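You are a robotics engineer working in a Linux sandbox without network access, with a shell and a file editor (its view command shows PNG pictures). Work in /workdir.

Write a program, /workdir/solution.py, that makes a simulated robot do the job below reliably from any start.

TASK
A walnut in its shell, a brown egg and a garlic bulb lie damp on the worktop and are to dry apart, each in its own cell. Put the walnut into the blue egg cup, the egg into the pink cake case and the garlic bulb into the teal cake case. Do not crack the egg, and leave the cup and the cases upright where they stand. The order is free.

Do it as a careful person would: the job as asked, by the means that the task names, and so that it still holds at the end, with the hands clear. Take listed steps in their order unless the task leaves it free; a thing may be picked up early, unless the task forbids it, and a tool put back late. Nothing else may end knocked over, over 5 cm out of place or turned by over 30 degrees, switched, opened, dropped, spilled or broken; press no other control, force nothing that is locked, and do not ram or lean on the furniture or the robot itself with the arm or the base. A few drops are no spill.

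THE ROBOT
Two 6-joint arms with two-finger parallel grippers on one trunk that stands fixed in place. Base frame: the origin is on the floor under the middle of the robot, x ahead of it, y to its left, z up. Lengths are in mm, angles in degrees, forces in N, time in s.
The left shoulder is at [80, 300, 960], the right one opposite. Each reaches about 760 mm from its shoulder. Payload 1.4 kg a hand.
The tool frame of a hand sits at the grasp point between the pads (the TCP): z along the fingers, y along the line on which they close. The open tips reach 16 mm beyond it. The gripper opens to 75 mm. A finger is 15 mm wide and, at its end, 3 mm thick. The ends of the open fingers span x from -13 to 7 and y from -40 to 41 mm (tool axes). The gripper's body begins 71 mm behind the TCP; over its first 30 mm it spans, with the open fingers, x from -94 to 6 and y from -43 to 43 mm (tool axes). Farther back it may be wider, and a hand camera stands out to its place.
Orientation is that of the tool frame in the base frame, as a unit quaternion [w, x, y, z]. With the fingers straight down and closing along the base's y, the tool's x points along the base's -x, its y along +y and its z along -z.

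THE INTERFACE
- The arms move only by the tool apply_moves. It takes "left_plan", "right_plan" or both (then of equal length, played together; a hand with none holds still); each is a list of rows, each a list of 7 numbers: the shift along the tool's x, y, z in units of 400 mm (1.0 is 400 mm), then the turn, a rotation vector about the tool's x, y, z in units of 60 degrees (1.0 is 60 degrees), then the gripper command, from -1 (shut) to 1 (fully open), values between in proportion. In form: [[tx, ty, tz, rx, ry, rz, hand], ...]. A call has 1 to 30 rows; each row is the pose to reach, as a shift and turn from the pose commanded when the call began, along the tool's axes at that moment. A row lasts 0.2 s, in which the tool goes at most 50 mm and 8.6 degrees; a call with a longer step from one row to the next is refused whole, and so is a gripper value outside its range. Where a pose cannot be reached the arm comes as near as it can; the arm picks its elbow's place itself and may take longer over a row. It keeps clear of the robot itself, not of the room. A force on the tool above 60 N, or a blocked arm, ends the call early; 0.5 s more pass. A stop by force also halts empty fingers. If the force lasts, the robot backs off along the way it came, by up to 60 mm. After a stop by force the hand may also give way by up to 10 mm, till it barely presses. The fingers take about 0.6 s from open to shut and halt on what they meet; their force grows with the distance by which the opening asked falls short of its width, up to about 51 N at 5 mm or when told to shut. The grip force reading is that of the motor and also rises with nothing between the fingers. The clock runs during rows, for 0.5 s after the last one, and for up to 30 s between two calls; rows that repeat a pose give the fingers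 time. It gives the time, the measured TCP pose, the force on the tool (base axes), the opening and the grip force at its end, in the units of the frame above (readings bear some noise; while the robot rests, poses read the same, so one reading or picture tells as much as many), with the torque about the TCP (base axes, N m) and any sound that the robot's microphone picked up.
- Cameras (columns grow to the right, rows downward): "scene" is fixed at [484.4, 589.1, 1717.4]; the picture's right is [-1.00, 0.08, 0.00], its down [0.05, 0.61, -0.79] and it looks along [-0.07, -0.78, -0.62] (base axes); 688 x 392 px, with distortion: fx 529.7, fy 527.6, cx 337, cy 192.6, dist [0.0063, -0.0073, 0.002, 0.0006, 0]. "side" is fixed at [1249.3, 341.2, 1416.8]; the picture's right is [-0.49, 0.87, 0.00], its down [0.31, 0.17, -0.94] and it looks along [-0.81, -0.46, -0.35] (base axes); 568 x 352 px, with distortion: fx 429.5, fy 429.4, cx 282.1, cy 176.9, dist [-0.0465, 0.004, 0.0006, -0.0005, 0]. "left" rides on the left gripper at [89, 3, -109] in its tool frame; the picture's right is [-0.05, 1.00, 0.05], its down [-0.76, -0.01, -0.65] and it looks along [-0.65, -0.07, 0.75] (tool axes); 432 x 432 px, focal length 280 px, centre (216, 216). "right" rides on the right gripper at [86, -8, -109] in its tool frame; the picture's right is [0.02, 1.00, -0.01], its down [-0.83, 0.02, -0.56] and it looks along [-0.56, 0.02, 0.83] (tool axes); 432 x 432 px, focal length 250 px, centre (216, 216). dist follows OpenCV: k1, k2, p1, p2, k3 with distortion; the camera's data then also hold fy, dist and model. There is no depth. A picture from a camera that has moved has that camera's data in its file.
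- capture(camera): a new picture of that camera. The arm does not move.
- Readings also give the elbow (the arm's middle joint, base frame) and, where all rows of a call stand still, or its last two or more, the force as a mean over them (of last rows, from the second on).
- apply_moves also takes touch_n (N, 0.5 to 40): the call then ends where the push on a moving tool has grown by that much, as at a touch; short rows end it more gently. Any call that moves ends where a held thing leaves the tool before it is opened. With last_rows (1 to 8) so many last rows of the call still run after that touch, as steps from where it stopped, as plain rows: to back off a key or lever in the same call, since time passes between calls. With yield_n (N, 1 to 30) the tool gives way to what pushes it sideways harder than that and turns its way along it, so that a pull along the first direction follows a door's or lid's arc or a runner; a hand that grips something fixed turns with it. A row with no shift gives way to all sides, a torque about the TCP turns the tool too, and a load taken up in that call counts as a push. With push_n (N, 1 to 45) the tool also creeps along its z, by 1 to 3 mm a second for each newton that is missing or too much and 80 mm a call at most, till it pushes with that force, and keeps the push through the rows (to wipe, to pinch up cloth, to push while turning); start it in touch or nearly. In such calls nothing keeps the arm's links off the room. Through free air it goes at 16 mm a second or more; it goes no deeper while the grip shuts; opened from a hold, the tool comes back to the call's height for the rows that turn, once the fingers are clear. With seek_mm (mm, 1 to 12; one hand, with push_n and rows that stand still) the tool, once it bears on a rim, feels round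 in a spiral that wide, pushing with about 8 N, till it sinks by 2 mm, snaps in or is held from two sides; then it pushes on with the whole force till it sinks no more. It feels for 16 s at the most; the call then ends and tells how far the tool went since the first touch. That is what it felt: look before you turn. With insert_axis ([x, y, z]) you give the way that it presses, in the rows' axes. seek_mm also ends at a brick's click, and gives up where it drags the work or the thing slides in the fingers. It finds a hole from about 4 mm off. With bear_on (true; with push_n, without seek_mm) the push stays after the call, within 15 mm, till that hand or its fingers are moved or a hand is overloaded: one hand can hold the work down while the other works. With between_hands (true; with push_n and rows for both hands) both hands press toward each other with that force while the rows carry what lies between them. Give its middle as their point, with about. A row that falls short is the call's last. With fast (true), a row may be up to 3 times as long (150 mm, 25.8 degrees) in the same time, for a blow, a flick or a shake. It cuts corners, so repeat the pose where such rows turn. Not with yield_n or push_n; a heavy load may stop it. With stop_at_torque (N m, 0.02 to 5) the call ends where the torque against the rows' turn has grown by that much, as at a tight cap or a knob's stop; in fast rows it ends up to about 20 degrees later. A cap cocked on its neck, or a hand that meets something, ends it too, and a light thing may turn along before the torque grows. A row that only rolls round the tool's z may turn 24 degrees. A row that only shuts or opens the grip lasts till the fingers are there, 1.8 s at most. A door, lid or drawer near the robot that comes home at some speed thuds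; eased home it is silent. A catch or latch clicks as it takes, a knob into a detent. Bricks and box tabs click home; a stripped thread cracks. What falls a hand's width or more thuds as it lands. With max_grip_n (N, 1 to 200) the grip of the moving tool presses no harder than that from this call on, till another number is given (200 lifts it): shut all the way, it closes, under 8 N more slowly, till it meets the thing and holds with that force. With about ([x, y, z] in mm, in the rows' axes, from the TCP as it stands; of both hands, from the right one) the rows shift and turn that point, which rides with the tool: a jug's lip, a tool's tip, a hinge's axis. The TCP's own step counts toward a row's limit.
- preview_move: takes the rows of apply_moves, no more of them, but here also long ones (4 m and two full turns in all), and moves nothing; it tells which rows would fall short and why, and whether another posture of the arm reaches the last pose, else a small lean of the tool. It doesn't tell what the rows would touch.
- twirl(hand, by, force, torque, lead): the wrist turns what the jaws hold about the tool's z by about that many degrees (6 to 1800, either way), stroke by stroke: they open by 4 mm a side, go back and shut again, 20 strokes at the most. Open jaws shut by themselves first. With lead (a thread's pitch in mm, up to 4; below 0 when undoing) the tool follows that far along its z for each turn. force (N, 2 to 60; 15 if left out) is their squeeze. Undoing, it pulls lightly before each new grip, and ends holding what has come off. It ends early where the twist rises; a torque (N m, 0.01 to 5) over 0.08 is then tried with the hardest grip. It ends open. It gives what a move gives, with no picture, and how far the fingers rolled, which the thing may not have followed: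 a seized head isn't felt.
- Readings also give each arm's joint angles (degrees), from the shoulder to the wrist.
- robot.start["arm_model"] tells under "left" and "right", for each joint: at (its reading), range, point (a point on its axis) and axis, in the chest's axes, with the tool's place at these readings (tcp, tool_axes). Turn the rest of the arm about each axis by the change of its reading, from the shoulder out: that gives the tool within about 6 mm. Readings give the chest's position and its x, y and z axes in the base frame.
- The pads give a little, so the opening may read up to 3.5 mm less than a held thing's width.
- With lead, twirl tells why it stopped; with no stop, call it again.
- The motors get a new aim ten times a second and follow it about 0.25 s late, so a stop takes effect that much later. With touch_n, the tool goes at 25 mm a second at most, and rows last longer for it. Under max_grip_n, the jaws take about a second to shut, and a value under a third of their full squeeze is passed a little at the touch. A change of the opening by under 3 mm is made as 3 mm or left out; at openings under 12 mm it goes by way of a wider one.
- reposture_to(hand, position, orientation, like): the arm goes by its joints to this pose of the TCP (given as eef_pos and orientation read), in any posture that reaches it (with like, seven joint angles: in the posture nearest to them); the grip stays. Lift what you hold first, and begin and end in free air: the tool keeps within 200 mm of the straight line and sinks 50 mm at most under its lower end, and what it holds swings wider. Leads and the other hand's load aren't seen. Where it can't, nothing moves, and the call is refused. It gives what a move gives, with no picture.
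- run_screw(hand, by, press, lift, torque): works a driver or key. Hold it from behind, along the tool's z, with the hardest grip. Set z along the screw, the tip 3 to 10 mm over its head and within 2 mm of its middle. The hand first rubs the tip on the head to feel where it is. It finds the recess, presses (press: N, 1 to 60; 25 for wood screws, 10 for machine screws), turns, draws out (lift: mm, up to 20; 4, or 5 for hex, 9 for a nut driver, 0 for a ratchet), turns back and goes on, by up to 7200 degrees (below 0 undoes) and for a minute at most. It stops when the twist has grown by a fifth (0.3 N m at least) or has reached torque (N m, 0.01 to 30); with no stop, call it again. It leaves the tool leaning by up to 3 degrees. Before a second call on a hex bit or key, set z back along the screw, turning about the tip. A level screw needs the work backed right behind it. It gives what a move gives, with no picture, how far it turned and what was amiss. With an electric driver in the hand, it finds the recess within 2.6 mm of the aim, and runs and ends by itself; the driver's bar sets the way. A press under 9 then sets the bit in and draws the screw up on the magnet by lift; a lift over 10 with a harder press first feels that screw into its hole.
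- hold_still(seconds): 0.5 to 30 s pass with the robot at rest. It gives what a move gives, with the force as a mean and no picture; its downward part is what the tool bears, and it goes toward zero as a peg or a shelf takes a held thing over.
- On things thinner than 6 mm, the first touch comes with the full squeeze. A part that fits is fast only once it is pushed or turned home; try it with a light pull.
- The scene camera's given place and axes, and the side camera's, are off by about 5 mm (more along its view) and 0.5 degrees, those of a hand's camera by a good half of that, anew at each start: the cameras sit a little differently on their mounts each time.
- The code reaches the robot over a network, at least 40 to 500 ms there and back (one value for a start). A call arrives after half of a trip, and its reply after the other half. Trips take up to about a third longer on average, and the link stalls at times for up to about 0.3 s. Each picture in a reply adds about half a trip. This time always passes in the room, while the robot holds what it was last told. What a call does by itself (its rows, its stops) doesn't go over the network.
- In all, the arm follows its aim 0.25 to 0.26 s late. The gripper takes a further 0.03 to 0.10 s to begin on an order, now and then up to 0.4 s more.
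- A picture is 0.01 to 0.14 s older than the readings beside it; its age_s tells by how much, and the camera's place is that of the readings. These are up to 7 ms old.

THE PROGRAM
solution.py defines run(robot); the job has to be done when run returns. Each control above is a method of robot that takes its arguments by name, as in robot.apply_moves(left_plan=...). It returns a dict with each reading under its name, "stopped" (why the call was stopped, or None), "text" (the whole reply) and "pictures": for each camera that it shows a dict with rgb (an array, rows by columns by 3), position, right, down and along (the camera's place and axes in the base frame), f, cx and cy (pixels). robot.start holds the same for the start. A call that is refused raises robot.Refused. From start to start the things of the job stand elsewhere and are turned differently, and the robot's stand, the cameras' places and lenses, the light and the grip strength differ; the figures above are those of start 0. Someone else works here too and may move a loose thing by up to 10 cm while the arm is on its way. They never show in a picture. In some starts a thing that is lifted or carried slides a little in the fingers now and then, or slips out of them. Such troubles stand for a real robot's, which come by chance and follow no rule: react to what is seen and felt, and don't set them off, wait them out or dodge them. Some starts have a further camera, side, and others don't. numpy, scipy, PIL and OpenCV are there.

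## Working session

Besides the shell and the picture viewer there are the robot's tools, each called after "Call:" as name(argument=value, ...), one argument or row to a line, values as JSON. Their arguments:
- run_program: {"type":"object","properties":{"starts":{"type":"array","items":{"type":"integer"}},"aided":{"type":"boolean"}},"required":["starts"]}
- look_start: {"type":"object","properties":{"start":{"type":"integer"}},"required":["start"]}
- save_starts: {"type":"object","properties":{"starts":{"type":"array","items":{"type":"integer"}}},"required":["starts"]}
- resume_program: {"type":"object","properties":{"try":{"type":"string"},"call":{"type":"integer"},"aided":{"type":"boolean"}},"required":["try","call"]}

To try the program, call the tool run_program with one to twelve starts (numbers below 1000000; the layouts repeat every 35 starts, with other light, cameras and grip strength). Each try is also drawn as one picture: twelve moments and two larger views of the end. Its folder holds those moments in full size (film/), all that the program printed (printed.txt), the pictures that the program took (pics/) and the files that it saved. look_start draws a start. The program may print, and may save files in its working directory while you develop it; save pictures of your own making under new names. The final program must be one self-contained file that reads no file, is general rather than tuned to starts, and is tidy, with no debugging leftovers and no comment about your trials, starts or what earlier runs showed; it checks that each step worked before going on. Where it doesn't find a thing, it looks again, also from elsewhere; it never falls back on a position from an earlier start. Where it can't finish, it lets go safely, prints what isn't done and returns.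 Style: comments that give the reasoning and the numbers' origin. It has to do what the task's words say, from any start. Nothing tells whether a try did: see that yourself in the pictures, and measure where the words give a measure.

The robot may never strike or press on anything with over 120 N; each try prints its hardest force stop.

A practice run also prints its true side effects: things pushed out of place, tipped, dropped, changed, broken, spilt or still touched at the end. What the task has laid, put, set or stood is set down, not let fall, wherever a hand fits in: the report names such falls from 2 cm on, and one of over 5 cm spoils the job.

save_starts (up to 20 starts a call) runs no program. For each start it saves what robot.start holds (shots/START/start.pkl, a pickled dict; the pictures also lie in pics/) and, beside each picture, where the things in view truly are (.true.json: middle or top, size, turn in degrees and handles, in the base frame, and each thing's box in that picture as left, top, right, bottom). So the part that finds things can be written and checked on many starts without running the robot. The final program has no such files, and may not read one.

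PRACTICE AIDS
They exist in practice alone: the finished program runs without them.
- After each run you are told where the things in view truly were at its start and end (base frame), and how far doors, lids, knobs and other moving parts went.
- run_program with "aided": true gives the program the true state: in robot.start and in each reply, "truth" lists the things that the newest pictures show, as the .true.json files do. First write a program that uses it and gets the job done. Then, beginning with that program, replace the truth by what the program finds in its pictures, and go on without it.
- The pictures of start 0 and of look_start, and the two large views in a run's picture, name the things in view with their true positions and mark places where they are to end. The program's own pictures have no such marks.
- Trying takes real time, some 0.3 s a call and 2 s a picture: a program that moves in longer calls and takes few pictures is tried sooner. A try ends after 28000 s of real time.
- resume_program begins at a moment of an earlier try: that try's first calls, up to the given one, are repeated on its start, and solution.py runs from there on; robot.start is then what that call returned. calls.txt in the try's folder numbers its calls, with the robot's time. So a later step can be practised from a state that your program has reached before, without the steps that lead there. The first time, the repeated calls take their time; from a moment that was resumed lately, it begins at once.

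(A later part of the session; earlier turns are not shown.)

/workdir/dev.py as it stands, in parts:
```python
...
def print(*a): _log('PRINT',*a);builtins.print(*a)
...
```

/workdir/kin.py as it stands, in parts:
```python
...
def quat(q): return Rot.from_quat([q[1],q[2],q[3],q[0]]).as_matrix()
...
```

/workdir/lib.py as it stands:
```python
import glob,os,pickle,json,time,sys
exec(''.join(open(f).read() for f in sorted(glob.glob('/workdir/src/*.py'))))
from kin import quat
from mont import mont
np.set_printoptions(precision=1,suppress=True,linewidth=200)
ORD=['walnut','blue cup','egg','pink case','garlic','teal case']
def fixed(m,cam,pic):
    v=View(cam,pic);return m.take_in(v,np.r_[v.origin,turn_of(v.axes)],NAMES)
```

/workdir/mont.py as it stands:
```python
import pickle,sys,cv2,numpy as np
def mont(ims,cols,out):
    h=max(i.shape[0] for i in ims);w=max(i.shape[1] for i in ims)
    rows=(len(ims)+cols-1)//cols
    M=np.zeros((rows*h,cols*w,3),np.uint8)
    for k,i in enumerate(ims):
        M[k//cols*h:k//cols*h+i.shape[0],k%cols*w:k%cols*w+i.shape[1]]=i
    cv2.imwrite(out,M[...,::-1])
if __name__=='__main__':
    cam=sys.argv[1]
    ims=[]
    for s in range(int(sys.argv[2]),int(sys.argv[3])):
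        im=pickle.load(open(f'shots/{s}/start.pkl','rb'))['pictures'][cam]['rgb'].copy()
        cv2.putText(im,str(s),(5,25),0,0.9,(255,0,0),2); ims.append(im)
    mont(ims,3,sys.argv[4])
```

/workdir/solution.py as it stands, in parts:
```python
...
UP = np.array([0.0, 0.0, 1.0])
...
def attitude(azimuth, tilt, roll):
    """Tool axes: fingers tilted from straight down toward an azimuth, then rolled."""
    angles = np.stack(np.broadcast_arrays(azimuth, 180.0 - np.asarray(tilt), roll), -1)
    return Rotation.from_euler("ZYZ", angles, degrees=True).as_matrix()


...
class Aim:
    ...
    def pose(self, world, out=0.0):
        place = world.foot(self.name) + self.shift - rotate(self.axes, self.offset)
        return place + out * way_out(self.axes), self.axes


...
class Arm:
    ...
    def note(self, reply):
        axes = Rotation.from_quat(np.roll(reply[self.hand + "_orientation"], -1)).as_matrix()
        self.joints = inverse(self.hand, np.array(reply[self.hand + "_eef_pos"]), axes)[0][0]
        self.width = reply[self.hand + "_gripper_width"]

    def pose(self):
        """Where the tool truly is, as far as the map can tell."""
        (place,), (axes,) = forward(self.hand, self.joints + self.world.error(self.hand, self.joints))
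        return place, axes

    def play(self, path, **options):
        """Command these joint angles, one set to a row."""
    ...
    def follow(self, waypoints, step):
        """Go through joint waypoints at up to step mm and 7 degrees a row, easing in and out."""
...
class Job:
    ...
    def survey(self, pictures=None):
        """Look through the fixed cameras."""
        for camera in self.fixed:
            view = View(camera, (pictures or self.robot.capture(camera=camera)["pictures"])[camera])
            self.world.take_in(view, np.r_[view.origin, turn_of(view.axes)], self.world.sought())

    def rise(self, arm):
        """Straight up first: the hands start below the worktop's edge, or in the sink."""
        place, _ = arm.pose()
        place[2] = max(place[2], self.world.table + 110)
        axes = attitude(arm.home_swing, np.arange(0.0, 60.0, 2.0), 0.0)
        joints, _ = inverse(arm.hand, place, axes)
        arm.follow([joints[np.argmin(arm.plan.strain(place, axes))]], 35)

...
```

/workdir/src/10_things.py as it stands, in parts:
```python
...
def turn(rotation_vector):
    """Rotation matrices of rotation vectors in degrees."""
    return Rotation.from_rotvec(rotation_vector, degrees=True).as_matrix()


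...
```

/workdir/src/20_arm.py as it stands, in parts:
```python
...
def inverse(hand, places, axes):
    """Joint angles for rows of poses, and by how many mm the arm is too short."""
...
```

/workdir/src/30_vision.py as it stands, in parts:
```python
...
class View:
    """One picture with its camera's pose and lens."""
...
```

```bash
cd /workdir && cat > vs.py <<'E'
import sys,glob,cv2
from mont import mont
d=sys.argv[1];ids=[]
for a in sys.argv[2:]:
    a=list(map(int,a.split('-')));ids+=list(range(a[0],a[-1]+1))
ims=[cv2.imread(f'runs/{d}/v{i:03d}.jpg') for i in ids];ims=[i[...,::-1] for i in ims if i is not None]
w=432 if len(ims)<=8 else 320
ims=[cv2.resize(i,(w,int(i.shape[0]*w/i.shape[1])),interpolation=cv2.INTER_AREA) for i in ims]
mont(ims,min(len(ims),4 if len(ims)<=8 else 5),'v/a.png')
E
tr -s ' ' < runs/006_start0/out.txt | cut -c1-230 | head -120; python vs.py 006_start0 5-24
```

```text
0 VIEW 1 scene wbepgt table 910.4 [-0. 0. -0.1 -0. -0. -0. ] {'pink case': array([ 509.4, -331.1]), 'teal case': array([ 676.3, -431.7]), 'blue cup': array([483.6, -49.3]), 'egg': array([ 606.7, -238. ]), 'walnut': array([644.5, -
0 VIEW 2 side wbepgt table 907.7 [ 0.4 1.2 1.9 0. -0.1 0.3] 
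7 VIEW 3 scene wbepgt table 908.1 [ 0.5 1.1 2. 0. -0.1 0.3] []
7 VIEW 4 side wbepgt table 908.1 [ 0.5 1.1 1.9 0. -0.1 0.3] []
7 PLAN look pink case right r 442 [ -1.1 28. -50.2 14.2 0. 120.8] slope -21 w 75.0 strain [0.] gaps [94.9 80.3] q [ 4.8 8.6 86.5 57.1 4.2 -42.4] 0.0s
10 VIEW 5 right ..ep.t table 915.4 [-0.5 0.4 0.2 -0.2 -2.4 1.5] []
10 PLAN look egg right r 548 [ 0.5 28.5 -45. 11.6 0. 117.9] slope -20 w 75.0 strain [0.] gaps [98.2 75.4] q [ 14.1 37.4 42.4 71.5 4.4 -42.5] 0.0s
12 VIEW 6 right w.e... table 916.4 [-0.6 0.1 0.1 0. -2.7 1.2] []
12 PLAN grasp egg right r 548 [-13.6 28.5 11.6 -1. 0. 6. ] slope 5 w 47.8 strain [0.] gaps [ 6.1 52.2] q [ 9.8 48.6 45.9 57.5 9.1 22.6] 0.1s
16 VIEW 7 right w.e..t table 918.1 [-0.1 0.1 -0.2 -0.2 -2.1 1.5] []
16 PLAN grasp egg right r 551 [-14.8 28.8 11. -1. 0. 6. ] slope 5 w 46.4 strain [0.] gaps [ 6.1 53.4] q [ 9.5 49.4 44.4 58.5 9.4 23. ] 0.0s
18 settle err [-1.7 3.3 4.1] F [2.0, 1.2, 1.8] w 64.0
19 settle err [-2.7 2.8 -5.9] F [6.0, 1.7, 1.5] w 64.0
19 VIEW 8 right ..e..t table 917.3 [-0.1 0.1 0.1 -0.4 -2.2 1.4] []
21 settle err [-1.7 3. 2.7] F [4.0, 0.9, 1.1] w 64.0
21 VIEW 9 right ..e..t table 917.1 [-0.1 0. 0.1 -0.5 -2.2 1.4] []
26 settle err [ 0.9 0.5 -2.5] F [-5.8, -0.6, -1.8] w 64.0
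28 fingers (0,) 41.6 12.4 tcp [ 603.4 -215.6 19.5] [('egg', [596.0, -221.0, 934.0], 13)]
30 settle err [-0.8 0.3 -9.1] F [8.0, 2.0, 1.9] w 41.6
30 load [ 4.3 0. -2.5] 41.6
30 VIEW 10 right .....t table 916.8 [-0.2 0. 0.2 -0.4 -2.1 1.4] [('egg', [586.0, -223.0, 946.0], 12)]
30 PLAN release pink case right r 448 [ 3.1 42.6 11.3 19.5 0.6] slope 8 w 46.6 strain [0.] gaps [23.5 1.2] q [ -2.3 12. 103.5 22.1 -1.1 6.2] 0.1s
33 load [ 5.3 0. -2.7] 41.6
33 VIEW 11 right ...pgt table 917.7 [-0.2 0.5 -0.3 0. -2.4 1.9] [('egg', [490.0, -311.0, 981.0], 26)]
33 PLAN release pink case right r 447 [ 3. 40.7 11.5 19.6 0.5] slope 7 w 46.6 strain [0.] gaps [23.8 1.2] q [ -2.4 12.9 101.2 25.1 -0.8 5.8] 0.0s
36 settle err [-1.5 0.1 -2.8] F [-4.4, -0.9, -2.8] w 41.6
36 load [ 5.8 0. -3.1] 41.6
36 VIEW 12 right ...... table 917.7 [-0.2 0.5 -0.3 0. -2.4 1.9] [('egg', [498.0, -312.0, 966.0], 25)]
39 settle err [-1. -0.3 0.1] F [0.1, -0.3, 0.7] w 41.6
40 fingers (46.6,) 46.4 0.1 tcp [ 511.9 -305.3 42.8] [('egg', [505.0, -313.0, 948.0], 8), ('sili', [505.0, -312.0, 930.0], 0)]
42 settle err [ 0.4 1.4 -8.3] F [0.9, 0.4, -2.9] w 46.4
42 PLAN look pink case right r 447 [ -0.1 28. -28.3 15. 0. 123.2] slope -13 w 75.0 strain [0.] gaps [103.9 70.3] q [ 4.4 12.3 77.6 62.1 4.8 -25.8] 0.0s
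44 VIEW 13 right .....t table 917.8 [-0.5 0.3 -0.2 0.1 -2.6 1.6] [('egg', [505.0, -313.0, 948.0], 8), ('sili', [505.0, -312.0, 930.0], 0)]
44 PLAN look teal case right r 618 [ 0.5 31.9 -83.7 4.6 0. 111.9] slope -32 w 75.0 strain [0.] gaps [74.4 70. ] q [ -3.3 42.4 42.8 63. 5.2 -80.5] 0.0s
47 VIEW 14 right .....t table 918.0 [ 0. 0.5 -0. -0.1 -2.7 1.2] [('egg', [505.0, -313.0, 948.0], 8), ('sili', [505.0, -312.0, 930.0], 0)]
47 PLAN look garlic right r 548 [ -0.7 28. -49.4 8.3 0. 115.9] slope -21 w 75.0 strain [0.] gaps [95.1 77.9] q [-16.4 37.6 42.6 71.8 5.3 -45.3] 0.0s
50 VIEW 15 right ....gt table 918.5 [-0.2 0.1 -0.1 0.2 -2.9 1. ] [('egg', [505.0, -313.0, 948.0], 8), ('sili', [505.0, -312.0, 930.0], 0)]
50 PLAN grasp garlic right r 548 [-0. 32.4 -0.2 -1.1 0. 5.9] slope 0 w 46.3 strain [0.] gaps [ 8.4 83.9] q [-21.8 43.3 56.6 47.5 2.5 -1.6] 0.1s
53 VIEW 16 right ....gt table 918.6 [ 0.1 0.1 -0. 0.2 -2.4 1.5] [('egg', [505.0, -313.0, 948.0], 8), ('sili', [505.0, -312.0, 930.0], 0)]
53 PLAN grasp garlic right r 547 [-0.7 32.5 0.2 -1. 0. 6. ] slope 0 w 46.3 strain [0.] gaps [ 8.6 83.4] q [-21.9 42.7 57.5 47.1 2.8 -0.7] 0.0s
55 settle err [0.6 2. 1.3] F [3.0, -0.6, 1.4] w 64.5
56 settle err [-0.1 1.7 7.3] F [-0.3, -0.2, 1.1] w 64.5
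56 VIEW 17 right ....gt table 919.1 [ 0.3 0. -0.1 0.4 -2.3 1.7] [('egg', [505.0, -313.0, 948.0], 8), ('sili', [505.0, -312.0, 930.0], 0)]
58 settle err [0.3 1.7 7.3] F [0.0, -0.5, 1.2] w 64.5
58 VIEW 18 right ....gt table 918.9 [ 0.3 -0. -0.1 0.4 -2.3 1.7] [('egg', [505.0, -313.0, 948.0], 8), ('sili', [505.0, -312.0, 930.0], 0)]
63 settle err [ 0.3 -0. -3.3] F [-0.6, 1.2, 0.0] w 64.5
66 fingers (0,) 41.8 13.8 tcp [ 563.5 -501. 21.4] [('egg', [505.0, -313.0, 948.0], 8), ('sili', [505.0, -312.0, 930.0], 0), ('garl', [570.0, -514.0, 934.0], 0)]
67 settle err [ 0.4 1. -12.2] F [5.5, -0.8, -0.9] w 41.8
67 load [-1.4 0. 4. ] 41.8
67 VIEW 19 right .....t table 918.9 [ 0.3 0. 0. 0.5 -2.3 1.7] [('egg', [505.0, -313.0, 948.0], 8), ('sili', [505.0, -312.0, 930.0], 0), ('garl', [561.0, -510.0, 943.0], 1)]
67 PLAN release teal case right r 615 [ 4. 43. -16.6 15.5 0. ] slope -11 w 46.8 strain [0.] gaps [19.1 1.3] q [ -8.8 52.1 42.6 42. 0.1 -20.6] 0.1s
71 load [-1.4 0. 4. ] 41.8
71 VIEW 20 right .....t table 918.9 [ 0.2 0.1 0. 0.3 -2.5 1.6] [('egg', [505.0, -313.0, 948.0], 8), ('sili', [505.0, -312.0, 930.0], 0), ('garl', [656.0, -401.0, 989.0], 14)]
71 PLAN release teal case right r 614 [ 1.1 43.1 16.9 15.4 0.1] slope 11 w 46.8 strain [0.] gaps [18.9 1.2] q [-11.1 52.3 42.3 42. 0.3 13.2] 0.1s
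74 settle err [-2.2 0.9 -6.3] F [-0.9, 0.9, -0.4] w 41.8
74 load [-1.4 0. 4. ] 41.8
74 VIEW 21 right ...... table 918.9 [ 0.2 0.1 0. 0.3 -2.5 1.6] [('egg', [505.0, -313.0, 948.0], 8), ('sili', [505.0, -312.0, 930.0], 0), ('garl', [662.0, -412.0, 962.0], 14)]
79 settle err [ 1.2 -0.4 -1.7] F [7.8, -1.4, 3.0] w 41.8
80 fingers (46.8,) 44.9 0.1 tcp [ 663.7 -398.3 37. ] [('egg', [505.0, -313.0, 948.0], 8), ('sili', [505.0, -312.0, 930.0], 0), ('garl', [672.0, -412.0, 940.0], 7), ('sili', [668.0, -411.0, 930.0], 2)]
82 settle err [ -0.8 2.4 -16.4] F [1.2, 0.5, -3.3] w 44.9
82 PLAN look teal case right r 614 [ 0.4 32.3 -80.3 13.7 0. 117.3] slope -32 w 75.0 strain [0.] gaps [79.4 65.2] q [ -2.7 42.1 41.7 63.6 6.1 -76.5] 0.0s
86 VIEW 22 right ...... table 918.9 [ 0.2 0.1 0. 0.3 -2.5 1.6] [('egg', [505.0, -313.0, 948.0], 8), ('sili', [505.0, -312.0, 930.0], 0), ('garl', [615.0, -385.0, 1009.0], 49), ('sili', [617.0, -395.0, 1005.0], 51)]
86 PLAN look blue cup right r 500 [ -0.4 28.1 -29.2 15. 0. 115.2] slope -13 w 75.0 strain [0.] gaps [105.5 75.2] q [ 37.2 27.8 56.2 68. 4.3 -26.8] 0.0s
89 VIEW 23 right w..... table 919.0 [-0.3 -0.2 -0. 0.3 -2.2 1.6] [('egg', [505.0, -313.0, 948.0], 8), ('sili', [505.0, -312.0, 930.0], 0), ('garl', [449.0, -52.0, 1022.0], 27), ('sili', [448.0, -60.0, 1015.0], 29)]
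89 VIEW 24 scene wb.... table 919.0 [-0.3 -0.2 0. 0.3 -2.2 1.6] [('egg', [505.0, -313.0, 948.0], 8), ('sili', [505.0, -312.0, 930.0], 0), ('garl', [449.0, -52.0, 1022.0], 27), ('sili', [448.0, -60.0, 1015.0], 29)]
89 VIEW 25 side wb.... table 918.9 [-0.3 -0.2 0. 0.3 -2.2 1.6] [('egg', [505.0, -313.0, 948.0], 8), ('sili', [505.0, -312.0, 930.0], 0), ('garl', [449.0, -52.0, 1022.0], 27), ('sili', [448.0, -60.0, 1015.0], 29)]
89 PLAN look blue cup right r 500 [ 23. 28. -38.7 8.8 0. 113. ] slope -17 w 75.0 strain [0.] gaps [98.3 72.6] q [ 32.1 23.8 63.3 66.9 -8.7 -61.8] 0.0s
92 VIEW 26 right w..... table 918.9 [-0.2 0. -0. 0.1 -2.4 1.5] [('egg', [505.0, -313.0, 948.0], 8), ('sili', [505.0, -312.0, 930.0], 0), ('garl', [456.0, -67.0, 1020.0], 30), ('sili', [460.0, -74.0, 1014.0], 32)]
92 VIEW 27 scene wb.... table 918.9 [-0.2 0. -0. 0.1 -2.4 1.5] [('egg', [505.0, -313.0, 948.0], 8), ('sili', [505.0, -312.0, 930.0], 0), ('garl', [456.0, -67.0, 1020.0], 30), ('sili', [460.0, -74.0, 1014.0], 32)]
92 VIEW 28 side wb.... table 918.9 [-0.2 0. -0.1 0.1 -2.4 1.5] [('egg', [505.0, -313.0, 948.0], 8), ('sili', [505.0, -312.0, 930.0], 0), ('garl', [456.0, -67.0, 1020.0], 30), ('sili', [460.0, -74.0, 1014.0], 32)]
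92 PLAN look blue cup right r 500 [-22.4 28.1 -9.9 14.9 0. 116.9] slope -5 w 75.0 strain [0.] gaps [113.5 77.4] q [38.2 35.3 42.8 76.5 14.6 13.3] 0.0s
96 VIEW 29 right wb.... table 917.8 [-0.4 -0.3 0.4 0.2 -1.8 1.3] [('egg', [505.0, -313.0, 948.0], 8), ('sili', [505.0, -312.0, 930.0], 0), ('garl', [448.0, -44.0, 1032.0], 18), ('sili', [442.0, -49.0, 1024.0], 20)]
96 PLAN look walnut right r 620 [ -0.2 31.8 -86.7 1. 0. 111.9] slope -32 w 75.0 strain [0.] gaps [74.3 74.9] q [ 26.9 42.8 42.2 62.9 5.5 -83.3] 0.0s
100 VIEW 30 right ...... table 917.8 [-0.4 -0.3 0.4 0.2 -1.8 1.3] [('egg', [505.0, -313.0, 948.0], 8), ('sili', [505.0, -312.0, 930.0], 0), ('garl', [589.0, -101.0, 1015.0], 53), ('sili', [596.0, -109.0, 1012.0], 55)]
100 VIEW 31 scene wb.... table 917.8 [-0.4 -0.3 0.4 0.2 -1.8 1.3] [('egg', [505.0, -313.0, 948.0], 8), ('sili', [505.0, -312.0, 930.0], 0), ('garl', [589.0, -101.0, 1015.0], 53), ('sili', [596.0, -109.0, 1012.0], 55)]
100 VIEW 32 side wb.... table 917.7 [-0.4 -0.3 0.4 0.2 -1.8 1.3] [('egg', [505.0, -313.0, 948.0], 8), ('sili', [505.0, -312.0, 930.0], 0), ('garl', [589.0, -101.0, 1015.0], 53), ('sili', [596.0, -109.0, 1012.0], 55)]
100 PLAN look walnut right r 620 [ 22.5 32.1 -77.1 14.5 0. 112.6] slope -31 w 75.0 strain [0.] gaps [76.1 82.1] q [ 21.3 41.6 42.8 65. -9.3 -97.9] 0.0s
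103 VIEW 33 right w..... table 917.7 [-0.1 -0. 0.5 0.1 -2.4 1.5] [('egg', [505.0, -313.0, 948.0], 8), ('sili', [505.0, -312.0, 930.0], 0), ('garl', [595.0, -109.0, 1004.0], 48), ('sili', [603.0, -114.0, 1001.0], 50)]
103 PLAN grasp walnut right r 620 [-4.4 42.5 0.4 -0.9 0. 7.8] slope 0 w 32.9 strain [0.] gaps [ 3.9 61.8] q [22. 54.2 42.8 40. 5.5 2.6] 0.1s
107 VIEW 34 right ...... table 917.7 [-0.1 -0. 0.5 0.1 -2.4 1.5] [('egg', [505.0, -313.0, 948.0], 8), ('sili', [505.0, -312.0, 930.0], 0), ('garl', [623.0, -93.0, 971.0], 12), ('sili', [619.0, -96.0, 962.0], 9)]
107 PLAN look walnut right r 620 [ 0.6 32. -84.5 3.5 0. 110. ] slope -32 w 75.0 strain [0.] gaps [72.3 72.8] q [ 26.9 43. 42.3 62.3 5. -81.8] 0.0s
111 VIEW 35 right ...... table 917.7 [-0.1 -0. 0.5 0.1 -2.4 1.5] [('egg', [505.0, -313.0, 948.0], 8), ('sili', [505.0, -312.0, 930.0], 0), ('garl', [595.0, -104.0, 998.0], 52), ('sili', [601.0, -112.0, 995.0], 54)]
111 VIEW 36 scene wb.... table 917.7 [-0.1 -0. 0.5 0.1 -2.4 1.5] [('egg', [505.0, -313.0, 948.0], 8), ('sili', [505.0, -312.0, 930.0], 0), ('garl', [595.0, -104.0, 998.0], 52), ('sili', [601.0, -112.0, 995.0], 54)]
111 VIEW 37 side wb.... table 917.7 [-0.1 -0. 0.5 0.1 -2.4 1.5] [('egg', [505.0, -313.0, 948.0], 8), ('sili', [505.0, -312.0, 930.0], 0), ('garl', [595.0, -104.0, 998.0], 52), ('sili', [601.0, -112.0, 995.0], 54)]
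111 PLAN look walnut right r 620 [ 22.4 31.2 -85.4 4.4 0. 118.4] slope -31 w 75.0 strain [0.] gaps [80.8 87.2] q [ 20. 41.4 42.5 66.5 -9.6 -107.5] 0.0s
114 VIEW 38 right w..... table 917.7 [-0. -0.2 0.5 0.4 -2.4 1.5] [('egg', [505.0, -313.0, 948.0], 8), ('sili', [505.0, -312.0, 930.0], 0), ('garl', [601.0, -117.0, 1007.0], 51), ('sili', [610.0, -121.0, 1005.0], 53)]
114 PLAN grasp walnut right r 620 [-3.6 42.6 2. -1. 0. 8. ] slope 1 w 32.9 strain [0.] gaps [ 3.6 61.5] q [21.7 54. 43.3 39.6 4.7 3.4] 0.0s
118 VIEW 39 right ...... table 917.7 [-0. -0.2 0.5 0.4 -2.4 1.5] [('egg', [505.0, -313.0, 948.0], 8), ('sili', [505.0, -312.0, 930.0], 0), ('garl', [623.0, -94.0, 969.0], 10), ('sili', [620.0, -98.0, 961.0], 9)]
118 PLAN look walnut right r 620 [ 0.4 31.8 -88.4 12.8 0. 115.1] slope -32 w 75.0 strain [0.] gaps [77.2 71.7] q [ 28.2 42.5 42.4 63. 5.8 -84.4] 0.0s
122 VIEW 40 right w..... table 917.8 [-0.4 -0.1 0.5 0.2 -2.5 1.4] [('egg', [505.0, -313.0, 948.0], 8), ('sili', [505.0, -312.0, 930.0], 0), ('garl', [590.0, -95.0, 1002.0], 54), ('sili', [597.0, -102.0, 1000.0], 55)]
122 PLAN grasp walnut right r 620 [-3.5 42.3 1.4 -1. 0. 8.1] slope 1 w 33.1 strain [0.] gaps [ 3.7 62.5] q [21.8 54.5 42.2 40.5 4.7 2.8] 0.0s
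127 VIEW 41 right ...... table 917.8 [-0.4 -0.1 0.5 0.2 -2.5 1.4] [('egg', [505.0, -313.0, 948.0], 8), ('sili', [505.0, -312.0, 930.0], 0), ('garl', [619.0, -88.0, 970.0], 10), ('sili', [615.0, -91.0, 961.0], 9)]
127 PLAN look walnut right r 620 [ 0.6 32.1 -84.1 -1.2 0. 111.6] slope -32 w 75.0 strain [0.] gaps [73.4 75.9] q [ 26.5 42.5 42.9 62. 4.8 -81.8] 0.0s
131 VIEW 42 right ...... table 917.8 [-0.4 -0.1 0.5 0.2 -2.5 1.4] [('egg', [505.0, -313.0, 948.0], 8), ('sili', [505.0, -312.0, 930.0], 0), ('garl', [594.0, -108.0, 998.0], 53), ('sili', [600.0, -115.0, 996.0], 53)]
131 VIEW 43 scene wb.... table 917.8 [-0.4 -0.1 0.5 0.2 -2.5 1.4] [('egg', [505.0, -313.0, 948.0], 8), ('sili', [505.0, -312.0, 930.0], 0), ('garl', [594.0, -108.0, 998.0], 53), ('sili', [600.0, -115.0, 996.0], 53)]
131 VIEW 44 side wb.... table 917.8 [-0.4 -0.1 0.5 0.2 -2.5 1.4] [('egg', [505.0, -313.0, 948.0], 8), ('sili', [505.0, -312.0, 930.0], 0), ('garl', [594.0, -108.0, 998.0], 53), ('sili', [600.0, -115.0, 996.0], 53)]
131 PLAN look walnut right r 620 [ 22.5 32.5 -76.8 14.6 0. 126.1] slope -32 w 75.0 strain [0.] gaps [86.9 94.9] q [ 21. 40. 43.4 65.6 -9.6 -97.8] 0.0s
133 VIEW 45 right w..... table 917.7 [-0.1 -0. 0.5 0.2 -2.5 1.4] [('egg', [505.0, -313.0, 948.0], 8), ('sili', [505.0, -312.0, 930.0], 0), ('garl', [592.0, -112.0, 1012.0], 50), ('sili', [601.0, -117.0, 1009.0], 50)]
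133 PLAN grasp walnut right r 620 [-3.7 42.5 1.1 -1. 0. 8. ] slope 1 w 33.0 strain [0.] gaps [ 3.8 62.6] q [21.8 54.2 42.9 40. 4.9 2.7] 0.0s
137 VIEW 46 right ...... table 917.7 [-0.1 -0. 0.5 0.2 -2.5 1.4] [('egg', [505.0, -313.0, 948.0], 8), ('sili', [505.0, -312.0, 930.0], 0), ('garl', [622.0, -94.0, 970.0], 9), ('sili', [618.0, -97.0, 962.0], 9)]
137 PLAN look walnut right r 620 [ 0.2 32.9 -79.3 11.5 0. 116.9] slope -32 w 75.0 strain [0.] gaps [77.9 71.2] q [ 28.2 43. 40.9 62.9 5.9 -75.3] 0.0s
141 VIEW 47 right w..... table 917.7 [-0.3 0. 0.4 0.1 -2.5 1.3] [('egg', [505.0, -313.0, 948.0], 8), ('sili', [505.0, -312.0, 930.0], 0), ('garl', [588.0, -96.0, 1003.0], 52), ('sili', [593.0, -104.0, 1000.0], 52)]
141 PLAN grasp walnut right r 620 [-3.7 42.5 1.1 -1. 0. 8. ] slope 1 w 33.1 strain [0.] gaps [ 3.8 62.6] q [21.8 54.2 42.9 40. 4.9 2.7] 0.1s
145 VIEW 48 right ...... table 917.7 [-0.3 0. 0.4 0.1 -2.5 1.3] [('egg', [505.0, -313.0, 948.0], 8), ('sili', [505.0, -312.0, 930.0], 0), ('garl', [618.0, -88.0, 970.0], 9), ('sili', [615.0, -91.0, 962.0], 9)]
145 PLAN look walnut right r 620 [ 0.6 32.5 -85.5 14.8 0. 121.9] slope -32 w 75.0 strain [0.] gaps [82.2 72.6] q [ 28.5 41. 43.6 62.5 5.8 -81.5] 0.0s
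149 VIEW 49 right w..... table 917.8 [-0.4 0.1 0.4 0. -2.5 1.3] [('egg', [505.0, -313.0, 948.0], 8), ('sili', [505.0, -312.0, 930.0], 0), ('garl', [584.0, -94.0, 1008.0], 54), ('sili', [590.0, -101.0, 1006.0], 54)]
149 PLAN grasp walnut right r 620 [-4.1 42.4 1.6 -1. 0. 8. ] slope 1 w 33.1 strain [0.] gaps [ 3.7 60.6] q [21.8 54.4 42.5 40.3 5.2 3.6] 0.0s
153 settle err [-4. 1.3 4.3] F [-5.7, -1.4, -0.8] w 45.8
155 settle err [ 2.1 4.6 23.6] F [-2.7, -0.4, 2.2] w 45.8
155 VIEW 50 right ...... table 917.8 [-0.4 0.1 0.4 0. -2.5 1.3] [('waln', [654.0, -78.0, 928.0], 0), ('egg', [505.0, -313.0, 948.0], 8), ('sili', [505.0, -312.0, 930.0], 0), ('garl', [638.0, -79.0, 965.0], 9), ('sili', [636.0, -83
157 settle err [ 8.2 7.1 39.7] F [0.0, 0.6, 5.8] w 45.8
157 VIEW 51 right ...... table 917.8 [-0.4 0.1 0.4 0. -2.5 1.3] [('waln', [669.0, -73.0, 928.0], 0), ('egg', [505.0, -313.0, 948.0], 8), ('sili', [505.0, -312.0, 930.0], 0), ('garl', [652.0, -75.0, 964.0], 10), ('sili', [649.0, -7
163 settle err [17.2 10.1 36.6] F [0.9, 2.1, 15.5] w 45.8
164 fingers (0,) 41.4 11.7 tcp [647.5 -67.5 44.7] [('waln', [689.0, -73.0, 928.0], 0), ('egg', [505.0, -313.0, 948.0], 8), ('sili', [505.0, -312.0, 930.0], 0), ('garl', [662.0, -74.0, 957.0], 33), ('sili', [665.0, -77.0, 949.0], 3
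164 PRINT the fingers shut to 41 mm on the walnut, not to 29
170 fingers (53.4,) 42.2 0.0 tcp [646.5 -67.7 42.6] [('waln', [691.0, -73.0, 928.0], 0), ('egg', [505.0, -313.0, 948.0], 8), ('sili', [505.0, -312.0, 930.0], 0), ('garl', [661.0, -74.0, 955.0], 34), ('sili', [664.0, -77.0, 947.0],
174 settle err [ -1.9 -1.2 -16.2] F [9.1, 2.7, 1.7] w 41.2
178 VIEW 52 scene wb.... table 917.8 [-0.4 0.1 0.4 0. -2.5 1.3] {'walnut': array([708.5, -70.2])} [('waln', [712.0, -78.0, 928.0], 0), ('egg', [505.0, -313.0, 948.0], 8), ('sili', [505.0, -312.0, 930.0], 0), ('garl', [303.0, -307.
178 VIEW 53 side wb.... table 917.1 [-0.4 0.1 0.5 -0.1 -2.5 1.3] [('waln', [712.0, -78.0, 928.0], 0), ('egg', [505.0, -313.0, 948.0], 8), ('sili', [505.0, -312.0, 930.0], 0), ('garl', [303.0, -307.0, 1022.0], 19), ('sili', [300.0,
178 PLAN look blue cup right r 499 [ -0.5 28. -39.2 15. 0. 110.2] slope -17 w 75.0 strain [0.] gaps [97.9 70.5] q [ 38.7 26.1 60.3 65.4 5.1 -35.3] 0.0s
```

View /workdir/v/a.png

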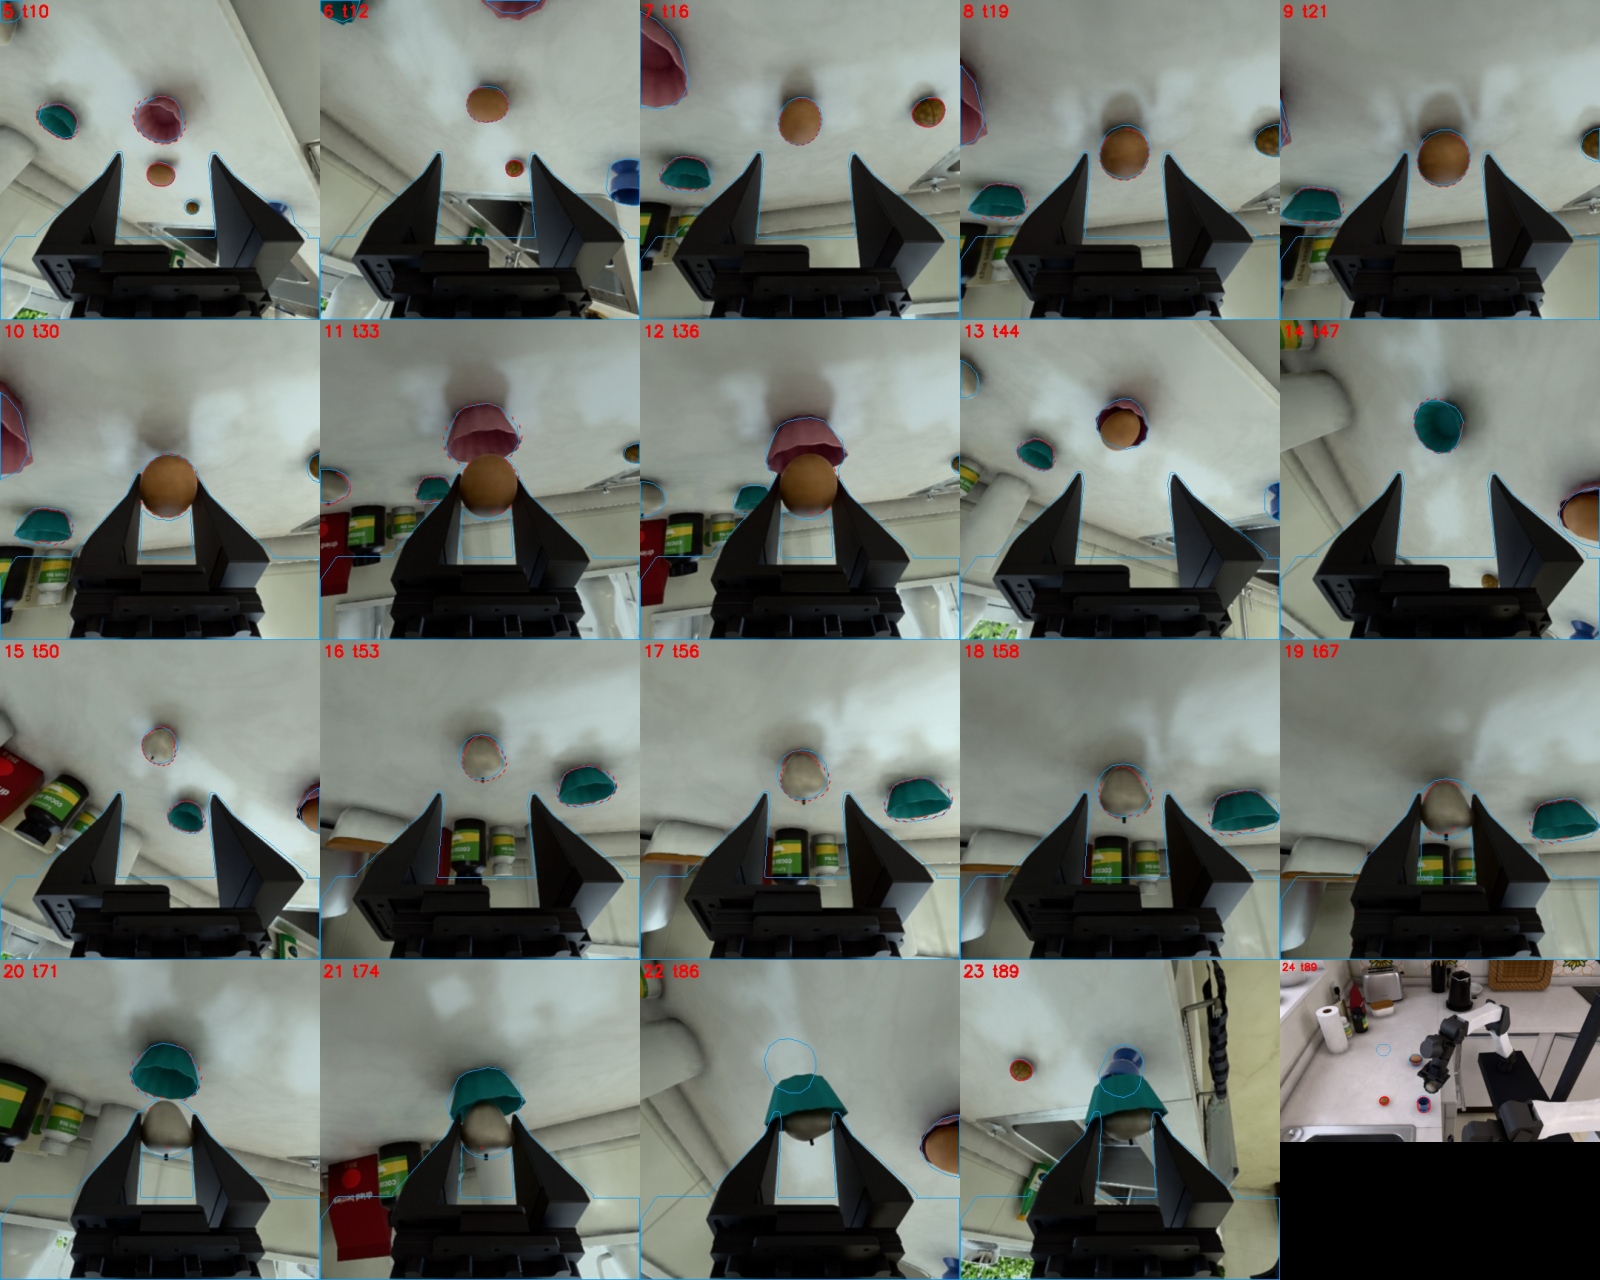

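```bash
cd /workdir && cat > t_fric.py <<'E'
from lib import *
import matplotlib
E
python -c "import matplotlib" ; cat > t_fric.py <<'E'
from lib import *
def series(d,h):
    st,L=pickle.load(open(f'runs/{d}/log.pkl','rb'))
    p=np.array(st[h+'_eef_pos']);R=quat(st[h+'_orientation']);q=inverse(h,p,R)[0][0];out=[(q,q,0,0,q)]
    v=View(h,st['pictures'][h]);lens,la=(v.origin-p)@R,R.T@v.axes
    for k,kw,r in L:
        if k=='apply_moves' and h+'_plan' in kw:
            row=np.array(kw[h+'_plan'][-1]);p=p+R@row[:3]*400;R=R@turn(row[3:6]*60)
            q=inverse(h,np.array(r[h+'_eef_pos']),quat(r[h+'_orientation']))[0][0]
            out.append((inverse(h,p,R)[0][0],q,len(kw[h+'_plan']),r['time'],q*np.nan))
        if k=='capture' and kw['camera']==h:
            P=r['pictures'][h];A=Rotation.from_matrix(np.transpose([P['right'],P['down'],P['along']])).as_matrix()@la.T
            out[-1]=out[-1][:4]+(inverse(h,np.array(P['position'])-A@lens,A)[0][0],)
    return [np.array(x) for x in zip(*out)]
if __name__=='__main__':
    np.set_printoptions(formatter={'float':lambda x:f'{x:5.1f}'})
    C,Q,N,T,P=series(*sys.argv[1:3])
    for i in range(int(sys.argv[3]),min(int(sys.argv[4]),len(C))): print(f'{T[i]:3.0f} {N[i]:2d} dc',C[i]-C[i-1],'dq',Q[i]-Q[i-1],'e',Q[i]-C[i],'' if np.isnan(P[i,0]) else (P[i]-Q[i])[1:4])
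E
python t_fric.py 006_start0 right 1 42
```

```text
  6  6 dc [ -0.2  -3.5 -27.0  30.7  -0.3   0.0] dq [ -0.3  -2.8 -26.6  30.4  -0.2  -0.2] e [ -0.0   0.7   0.4  -0.3   0.1  -0.2] 
  7  4 dc [  0.2 -12.6   7.2  -6.7  -0.0   0.2] dq [  0.2 -12.6   6.6  -6.2   0.1   0.0] e [ -0.1   0.6  -0.3   0.1   0.2  -0.4] 
 10  9 dc [  4.4  16.8 -12.1 -20.4   4.2 -42.4] dq [  4.2  15.5 -11.8 -19.8   3.5 -41.8] e [ -0.3  -0.6   0.1   0.8  -0.4   0.2] [ -0.1   0.1  -0.1]
 12  6 dc [  9.4  28.8 -44.2  14.5   0.2  -0.1] dq [  9.3  28.5 -43.5  13.1   0.0  -0.4] e [ -0.4  -0.9   0.7  -0.6  -0.6  -0.1] [ -0.0  -0.0  -0.1]
 16 12 dc [ -4.3  11.4  -9.4  -1.3   4.8  65.1] dq [ -3.7  11.5  -9.5  -0.9   4.9  64.7] e [  0.2  -0.8   0.6  -0.2  -0.5  -0.6] [  0.1  -0.2   0.2]
 18  4 dc [ -0.3   0.7   1.2  -1.5   0.2   0.4] dq [ -0.2   0.8   1.0  -1.4   0.3   0.5] e [  0.3  -0.7   0.4  -0.1  -0.4  -0.5] 
 19  5 dc [ -0.0  -0.5   6.2  -5.7  -0.0  -0.1] dq [ -0.1   0.3   6.7  -5.7  -0.0  -0.0] e [  0.3   0.1   0.9  -0.1  -0.4  -0.4] [  0.2  -0.6   0.4]
 21  4 dc [ -0.1   0.8   2.8  -3.6  -0.0  -0.0] dq [ -0.1   0.3   2.0  -3.3   0.0  -0.0] e [  0.3  -0.4   0.1   0.2  -0.4  -0.4] [  0.1  -0.2   0.2]
 22  3 dc [ -0.0   0.2   0.4  -0.6  -0.0   0.0] dq [  0.0  -0.1   0.3  -0.6   0.1   0.1] e [  0.3  -0.6   0.0   0.2  -0.2  -0.4] 
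 24  3 dc [ -0.2   0.5  -0.0  -0.1   0.2   0.3] dq [ -0.3   0.1   0.5  -0.5   0.2   0.6] e [  0.2  -1.0   0.6  -0.2  -0.3  -0.1] 
 25  3 dc [ -0.0   0.4  -0.4   0.2   0.1  -0.1] dq [ -0.0   0.0   0.1  -0.1  -0.0  -0.0] e [  0.3  -1.4   1.0  -0.5  -0.3   0.0] 
 26  3 dc [ -0.0   0.4  -0.5   0.3   0.1  -0.1] dq [  0.0   1.6  -2.2   1.4   0.1   0.0] e [  0.3  -0.2  -0.7   0.6  -0.3   0.2] 
 28  1 dc [  0.0   0.0   0.0   0.0   0.0   0.0] dq [ -0.2   0.0   0.6  -0.7   0.3  -0.3] e [  0.1  -0.1  -0.1  -0.1  -0.0  -0.1] 
 30  5 dc [  0.1  -2.6  -0.7   3.0  -0.0  -0.1] dq [  0.0  -1.6  -0.4   3.1  -0.1   0.1] e [  0.0   0.9   0.2   0.0  -0.1   0.1] [  0.1  -0.1   0.1]
 33  9 dc [-12.2 -40.5  58.6 -33.2 -11.2 -17.2] dq [-12.1 -40.7  58.5 -32.9 -10.9 -17.1] e [  0.1   0.8   0.1   0.4   0.2   0.2] [  0.0  -0.1   0.1]
 35  5 dc [  0.3   3.5  -0.3  -1.5   0.5  -0.1] dq [  0.1   2.2   0.1  -1.5  -0.1  -0.2] e [ -0.1  -0.5   0.5   0.4  -0.4   0.1] 
 36  3 dc [  0.1   0.4  -0.4  -0.4   0.3  -0.1] dq [  0.1   0.8  -0.5  -0.0   0.4  -0.0] e [ -0.1  -0.1   0.4   0.8  -0.3   0.1] [ -0.0   0.0  -0.0]
 38  4 dc [  0.1   1.1   1.2  -1.9  -0.2   0.2] dq [  0.1   0.8   0.5  -2.1   0.1  -0.0] e [ -0.1  -0.4  -0.3   0.7  -0.0  -0.1] 
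 39  3 dc [  0.0   0.3   0.2  -0.6   0.0   0.1] dq [ -0.0   0.4   0.2  -0.4  -0.1   0.0] e [ -0.1  -0.4  -0.3   0.9  -0.2  -0.2] 
 40  1 dc [  0.0   0.0   0.0   0.0   0.0   0.0] dq [  0.0   0.0  -0.1   0.0   0.0   0.0] e [ -0.1  -0.3  -0.4   0.9  -0.2  -0.1] 
 42  6 dc [ -0.6  -3.9  -3.4   7.3  -0.4  -0.5] dq [ -0.3  -2.6  -2.7   6.0  -0.1  -0.0] e [  0.2   0.9   0.3  -0.3   0.0   0.3] 
 44  9 dc [  7.3   2.8 -20.3  30.2   5.9 -31.2] dq [  6.9   2.4 -20.7  29.9   5.4 -31.3] e [ -0.3   0.5  -0.1  -0.7  -0.5   0.2] [ -0.1   0.0   0.0]
 47  9 dc [ -7.7  30.1 -34.7   0.9   0.4 -54.7] dq [ -7.1  28.4 -33.3   0.9   0.8 -54.4] e [  0.4  -1.2   1.4  -0.7  -0.1   0.5] [ -0.2   0.2  -0.1]
 50  9 dc [-13.1  -4.9  -0.2   8.9   0.1  35.1] dq [-13.2  -2.8  -2.5  10.0   0.2  34.4] e [  0.2   0.8  -0.9   0.4  -0.0  -0.3] [ -0.1   0.1  -0.1]
 53 10 dc [ -5.5   3.4   5.8 -13.8  -2.8  43.8] dq [ -5.5   2.0   7.0 -14.2  -2.6  43.9] e [  0.2  -0.6   0.3   0.1   0.2  -0.2] [ -0.0  -0.1   0.1]
 55  3 dc [ -0.1  -0.5   2.9  -2.6   0.3   0.9] dq [ -0.1   0.1   2.2  -2.3   0.1   0.9] e [  0.2   0.0  -0.4   0.3  -0.0  -0.2] 
 56  5 dc [  0.0   0.9   3.6  -4.5  -0.0  -0.0] dq [ -0.1   0.4   3.3  -4.1  -0.1   0.1] e [  0.1  -0.5  -0.7   0.8  -0.1  -0.1] [ -0.2   0.2  -0.1]
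 58  4 dc [ -0.0   0.7   3.0  -3.7  -0.0  -0.0] dq [ -0.0   0.6   3.2  -3.9  -0.0  -0.0] e [  0.1  -0.6  -0.5   0.6  -0.2  -0.1] [ -0.1   0.1  -0.1]
 60  3 dc [  0.0   0.1   0.5  -0.7   0.0   0.0] dq [ -0.0  -0.0   0.6  -0.7  -0.0   0.0] e [  0.1  -0.7  -0.4   0.5  -0.2  -0.1] 
 61  3 dc [ -0.1   0.6   0.3  -0.4   0.2   0.1] dq [ -0.0   0.5   0.5  -0.6   0.1  -0.1] e [  0.2  -0.9  -0.2   0.3  -0.2  -0.3] 
 62  3 dc [ -0.1   0.2  -0.1   0.1   0.1   0.2] dq [ -0.0   0.5   0.2   0.0   0.1   0.2] e [  0.2  -0.6   0.1   0.2  -0.2  -0.3] 
 63  3 dc [ -0.0  -0.2  -0.2   0.1   0.0   0.0] dq [ -0.0   0.0  -0.0  -0.2   0.0  -0.1] e [  0.2  -0.3   0.2  -0.1  -0.2  -0.4] 
 66  1 dc [  0.0   0.0   0.0   0.0   0.0   0.0] dq [ -0.0   0.3  -0.4   0.2  -0.0  -0.0] e [  0.2  -0.1  -0.2   0.0  -0.2  -0.5] 
 67  5 dc [  0.2  -2.7  -0.8   3.3  -0.2  -0.5] dq [  0.1  -1.4  -0.3   2.9   0.0  -0.0] e [  0.1   1.2   0.3  -0.3   0.0  -0.0] [ -0.0  -0.0   0.0]
 71 12 dc [ 13.5   8.3 -16.7  -2.3  -2.5 -19.5] dq [ 13.6   7.1 -17.2  -1.3  -2.6 -19.0] e [  0.2  -0.1  -0.1   0.6  -0.1   0.5] [ -0.0  -0.1   0.0]
 73  8 dc [ -2.9   2.2   1.0  -3.3  -0.2  33.4] dq [ -3.0   2.3   0.3  -2.5  -0.1  32.5] e [  0.1   0.1  -0.8   1.4  -0.0  -0.5] 
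 74  3 dc [ -0.1  -0.1   0.6  -1.1   0.0   0.4] dq [ -0.1  -0.0   1.7  -1.4  -0.1   0.2] e [  0.1   0.1   0.3   1.0  -0.1  -0.6] [ -0.1   0.0   0.0]
 76  4 dc [  0.3   1.7  -0.1  -1.0   0.1  -0.2] dq [  0.2   0.3   0.8  -2.0   0.0   0.2] e [ -0.0  -1.3   1.2   0.1  -0.2  -0.2] 
 77  3 dc [  0.0   1.1  -1.0  -0.1   0.1   0.2] dq [  0.1   1.7  -1.3   0.0   0.2   0.1] e [  0.0  -0.7   0.9   0.3  -0.1  -0.3] 
 79  3 dc [ -0.0  -0.3   0.1  -0.1   0.0   0.1] dq [ -0.0   0.6  -1.3   0.6   0.2   0.2] e [  0.1   0.1  -0.5   1.0   0.0  -0.2] 
 80  1 dc [  0.0   0.0   0.0   0.0   0.0   0.0] dq [  0.0   0.1  -0.1   0.0  -0.2  -0.1] e [  0.1   0.2  -0.6   1.0  -0.1  -0.3] Traceback (most recent call last):
  File "<string>", line 1, in <module>
    import matplotlib
ModuleNotFoundError: No module named 'matplotlib'
```

```bash
cd /workdir && cat src/*.py > solution.py && cat >> solution.py <<'E'
def run(robot):
    f=open('out.txt','w');np.set_printoptions(formatter={'float':lambda x:f'{x:5.1f}'})
    j=Job(robot);j.survey(robot.start['pictures']);a=j.arms[1];j.rise(a)
    P=np.array([640,-300,1010.]);R=attitude(0,45,0)
    def q(d): return inverse('right',P+d,R)[0][0]
    def rep(tag): print(tag,a.pose()[0]-P,(a.joints-a.command)[:4],file=f,flush=True)
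    a.follow([q([-20,0,40])],35);rep('go')
    a.follow([q(0)],10);rep('down')
    for i in range(4): a.note(robot.hold_still(seconds=.5));rep('hold')
    for i in range(5): a.play([a.command]);rep('zero')
    for i in range(1,9): a.play([q(-i*UP)]);rep(f'step{-i}')
    for i in range(-6,20,2): a.play([q(i*UP)]);rep(f'step{i}')
    for k in range(3):
        a.follow([q([-20,0,40])],35)
        a.play([q(i*UP) for i in np.r_[30,20,np.arange(14,-.1,-1)]]);rep('slow')
        a.note(robot.hold_still(seconds=1));rep('hold')
    for k in range(4):
        a.follow([q([-20,0,40] if k%2 else [10,10,-20])],35);a.follow([q(0)],10);rep('to')
        a.play([q(0)+np.array([.5,1.3,1.3,1,.7,.7])*s*(-1)**n for n,s in enumerate(np.linspace(1.3,0,9))]);rep('dither')
        a.note(robot.hold_still(seconds=1));rep('hold')
E
```

```text
(no output)
```

Call:
run_program(
  starts=[0],
  aided=true,
)

```text
start 0: the program crashed; ended at 58 s after 45 calls; force stops 0; side effects: none; picture: runs/007_start0/film.png
truly, at the start (base frame, mm): walnut middle [640.0, -82.0, 928.0], turned -165.0 degrees; egg cup middle [481.0, -35.0, 938.0], turned -4.0 degrees; egg middle [601.0, -220.0, 935.0], turned 159.0 degrees; silicone cake case middle [506.0, -311.0, 930.0], turned 67.0 degrees; garlic middle [570.0, -513.0, 934.0], turned 40.0 degrees; silicone cake case middle [669.0, -409.0, 930.0], turned -39.0 degrees; dishwasher program dial middle [308.0, -249.0, 781.0], turned to 0.0 degrees (shut 0.0, open 240.0); dishwasher power button middle [324.0, -150.0, 775.0], slid to -0.0 (shut 0.0, open 2.0); checked tea towel middle [380.0, 116.0, 604.0], its own corners [[389.0, 212.0, 358.0], [380.0, 20.0, 350.0], [379.0, 11.0, 534.0], [394.0, 209.0, 532.0]], 4%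 lying open; right sink cupboard door middle [459.0, 222.0, 505.0], turned to 0.0 degrees (shut 0.0, open 80.0); dishwasher door middle [348.0, -337.0, 472.0], turned to -0.0 degrees (shut 0.0, open 88.0)
truly, at the end (base frame, mm): walnut middle [640.0, -82.0, 928.0], turned -165.0 degrees; egg cup middle [481.0, -35.0, 938.0], turned -4.0 degrees; egg middle [601.0, -220.0, 935.0], turned 159.0 degrees; silicone cake case middle [506.0, -311.0, 930.0], turned 67.0 degrees; garlic middle [570.0, -513.0, 934.0], turned 40.0 degrees; silicone cake case middle [669.0, -409.0, 930.0], turned -39.0 degrees; kitchen roll middle [906.0, -467.0, 1027.0], turned -107.0 degrees; checked tea towel middle [380.0, 116.0, 604.0], its own corners [[389.0, 212.0, 358.0], [380.0, 20.0, 350.0], [379.0, 11.0, 534.0], [394.0, 209.0, 532.0]], 4% lying open; green tea jar middle [890.0, -578.0, 972.0], turned -143.0 degrees; cocoa nibs jar middle [815.0, -633.0, 984.0], turned -68.0 degrees; dishwasher program dial middle [308.0, -249.0, 781.0], turned to 0.0 degrees (shut 0.0, open 240.0); right sink cupboard door middle [459.0, 222.0, 505.0], turned to 0.0 degrees (shut 0.0, open 80.0)
truly, parts that move: dishwasher program dial turns from 0 (shut) to 240 (open) degrees: 0 at the start, 0 to 0 on the way, 0 at the end; dishwasher power button slides from 0 (shut) to 2 (open) mm: -0 at the start, -0 to -0 on the way, -0 at the end; right sink cupboard door turns from 0 (shut) to 80 (open) degrees: 0 at the start, 0 to 0 on the way, 0 at the end; dishwasher door turns from 0 (shut) to 88 (open) degrees: -0 at the start, -0 to -0 on the way, -0 at the end
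Traceback (most recent call last):
  File "solution.py", line 1060, in run
    a.play([q(0)+np.array([.5,1.3,1.3,1,.7,.7])*s*(-1)**n for n,s in enumerate(np.linspace(1.3,0,9))]);rep('dither')
    ~~~~~~^^^^^^^^^^^^^^^^^^^^^^^^^^^^^^^^^^^^^^^^^^^^^^^^^^^^^^^^^^^^^^^^^^^^^^^^^^^^^^^^^^^^^^^^^^^^
  File "solution.py", line 825, in play
    reply = self.robot.apply_moves(**{self.hand + "_plan": rows.tolist()}, **options)
Refused: row 2 steps farther than a row can; nothing moved
```

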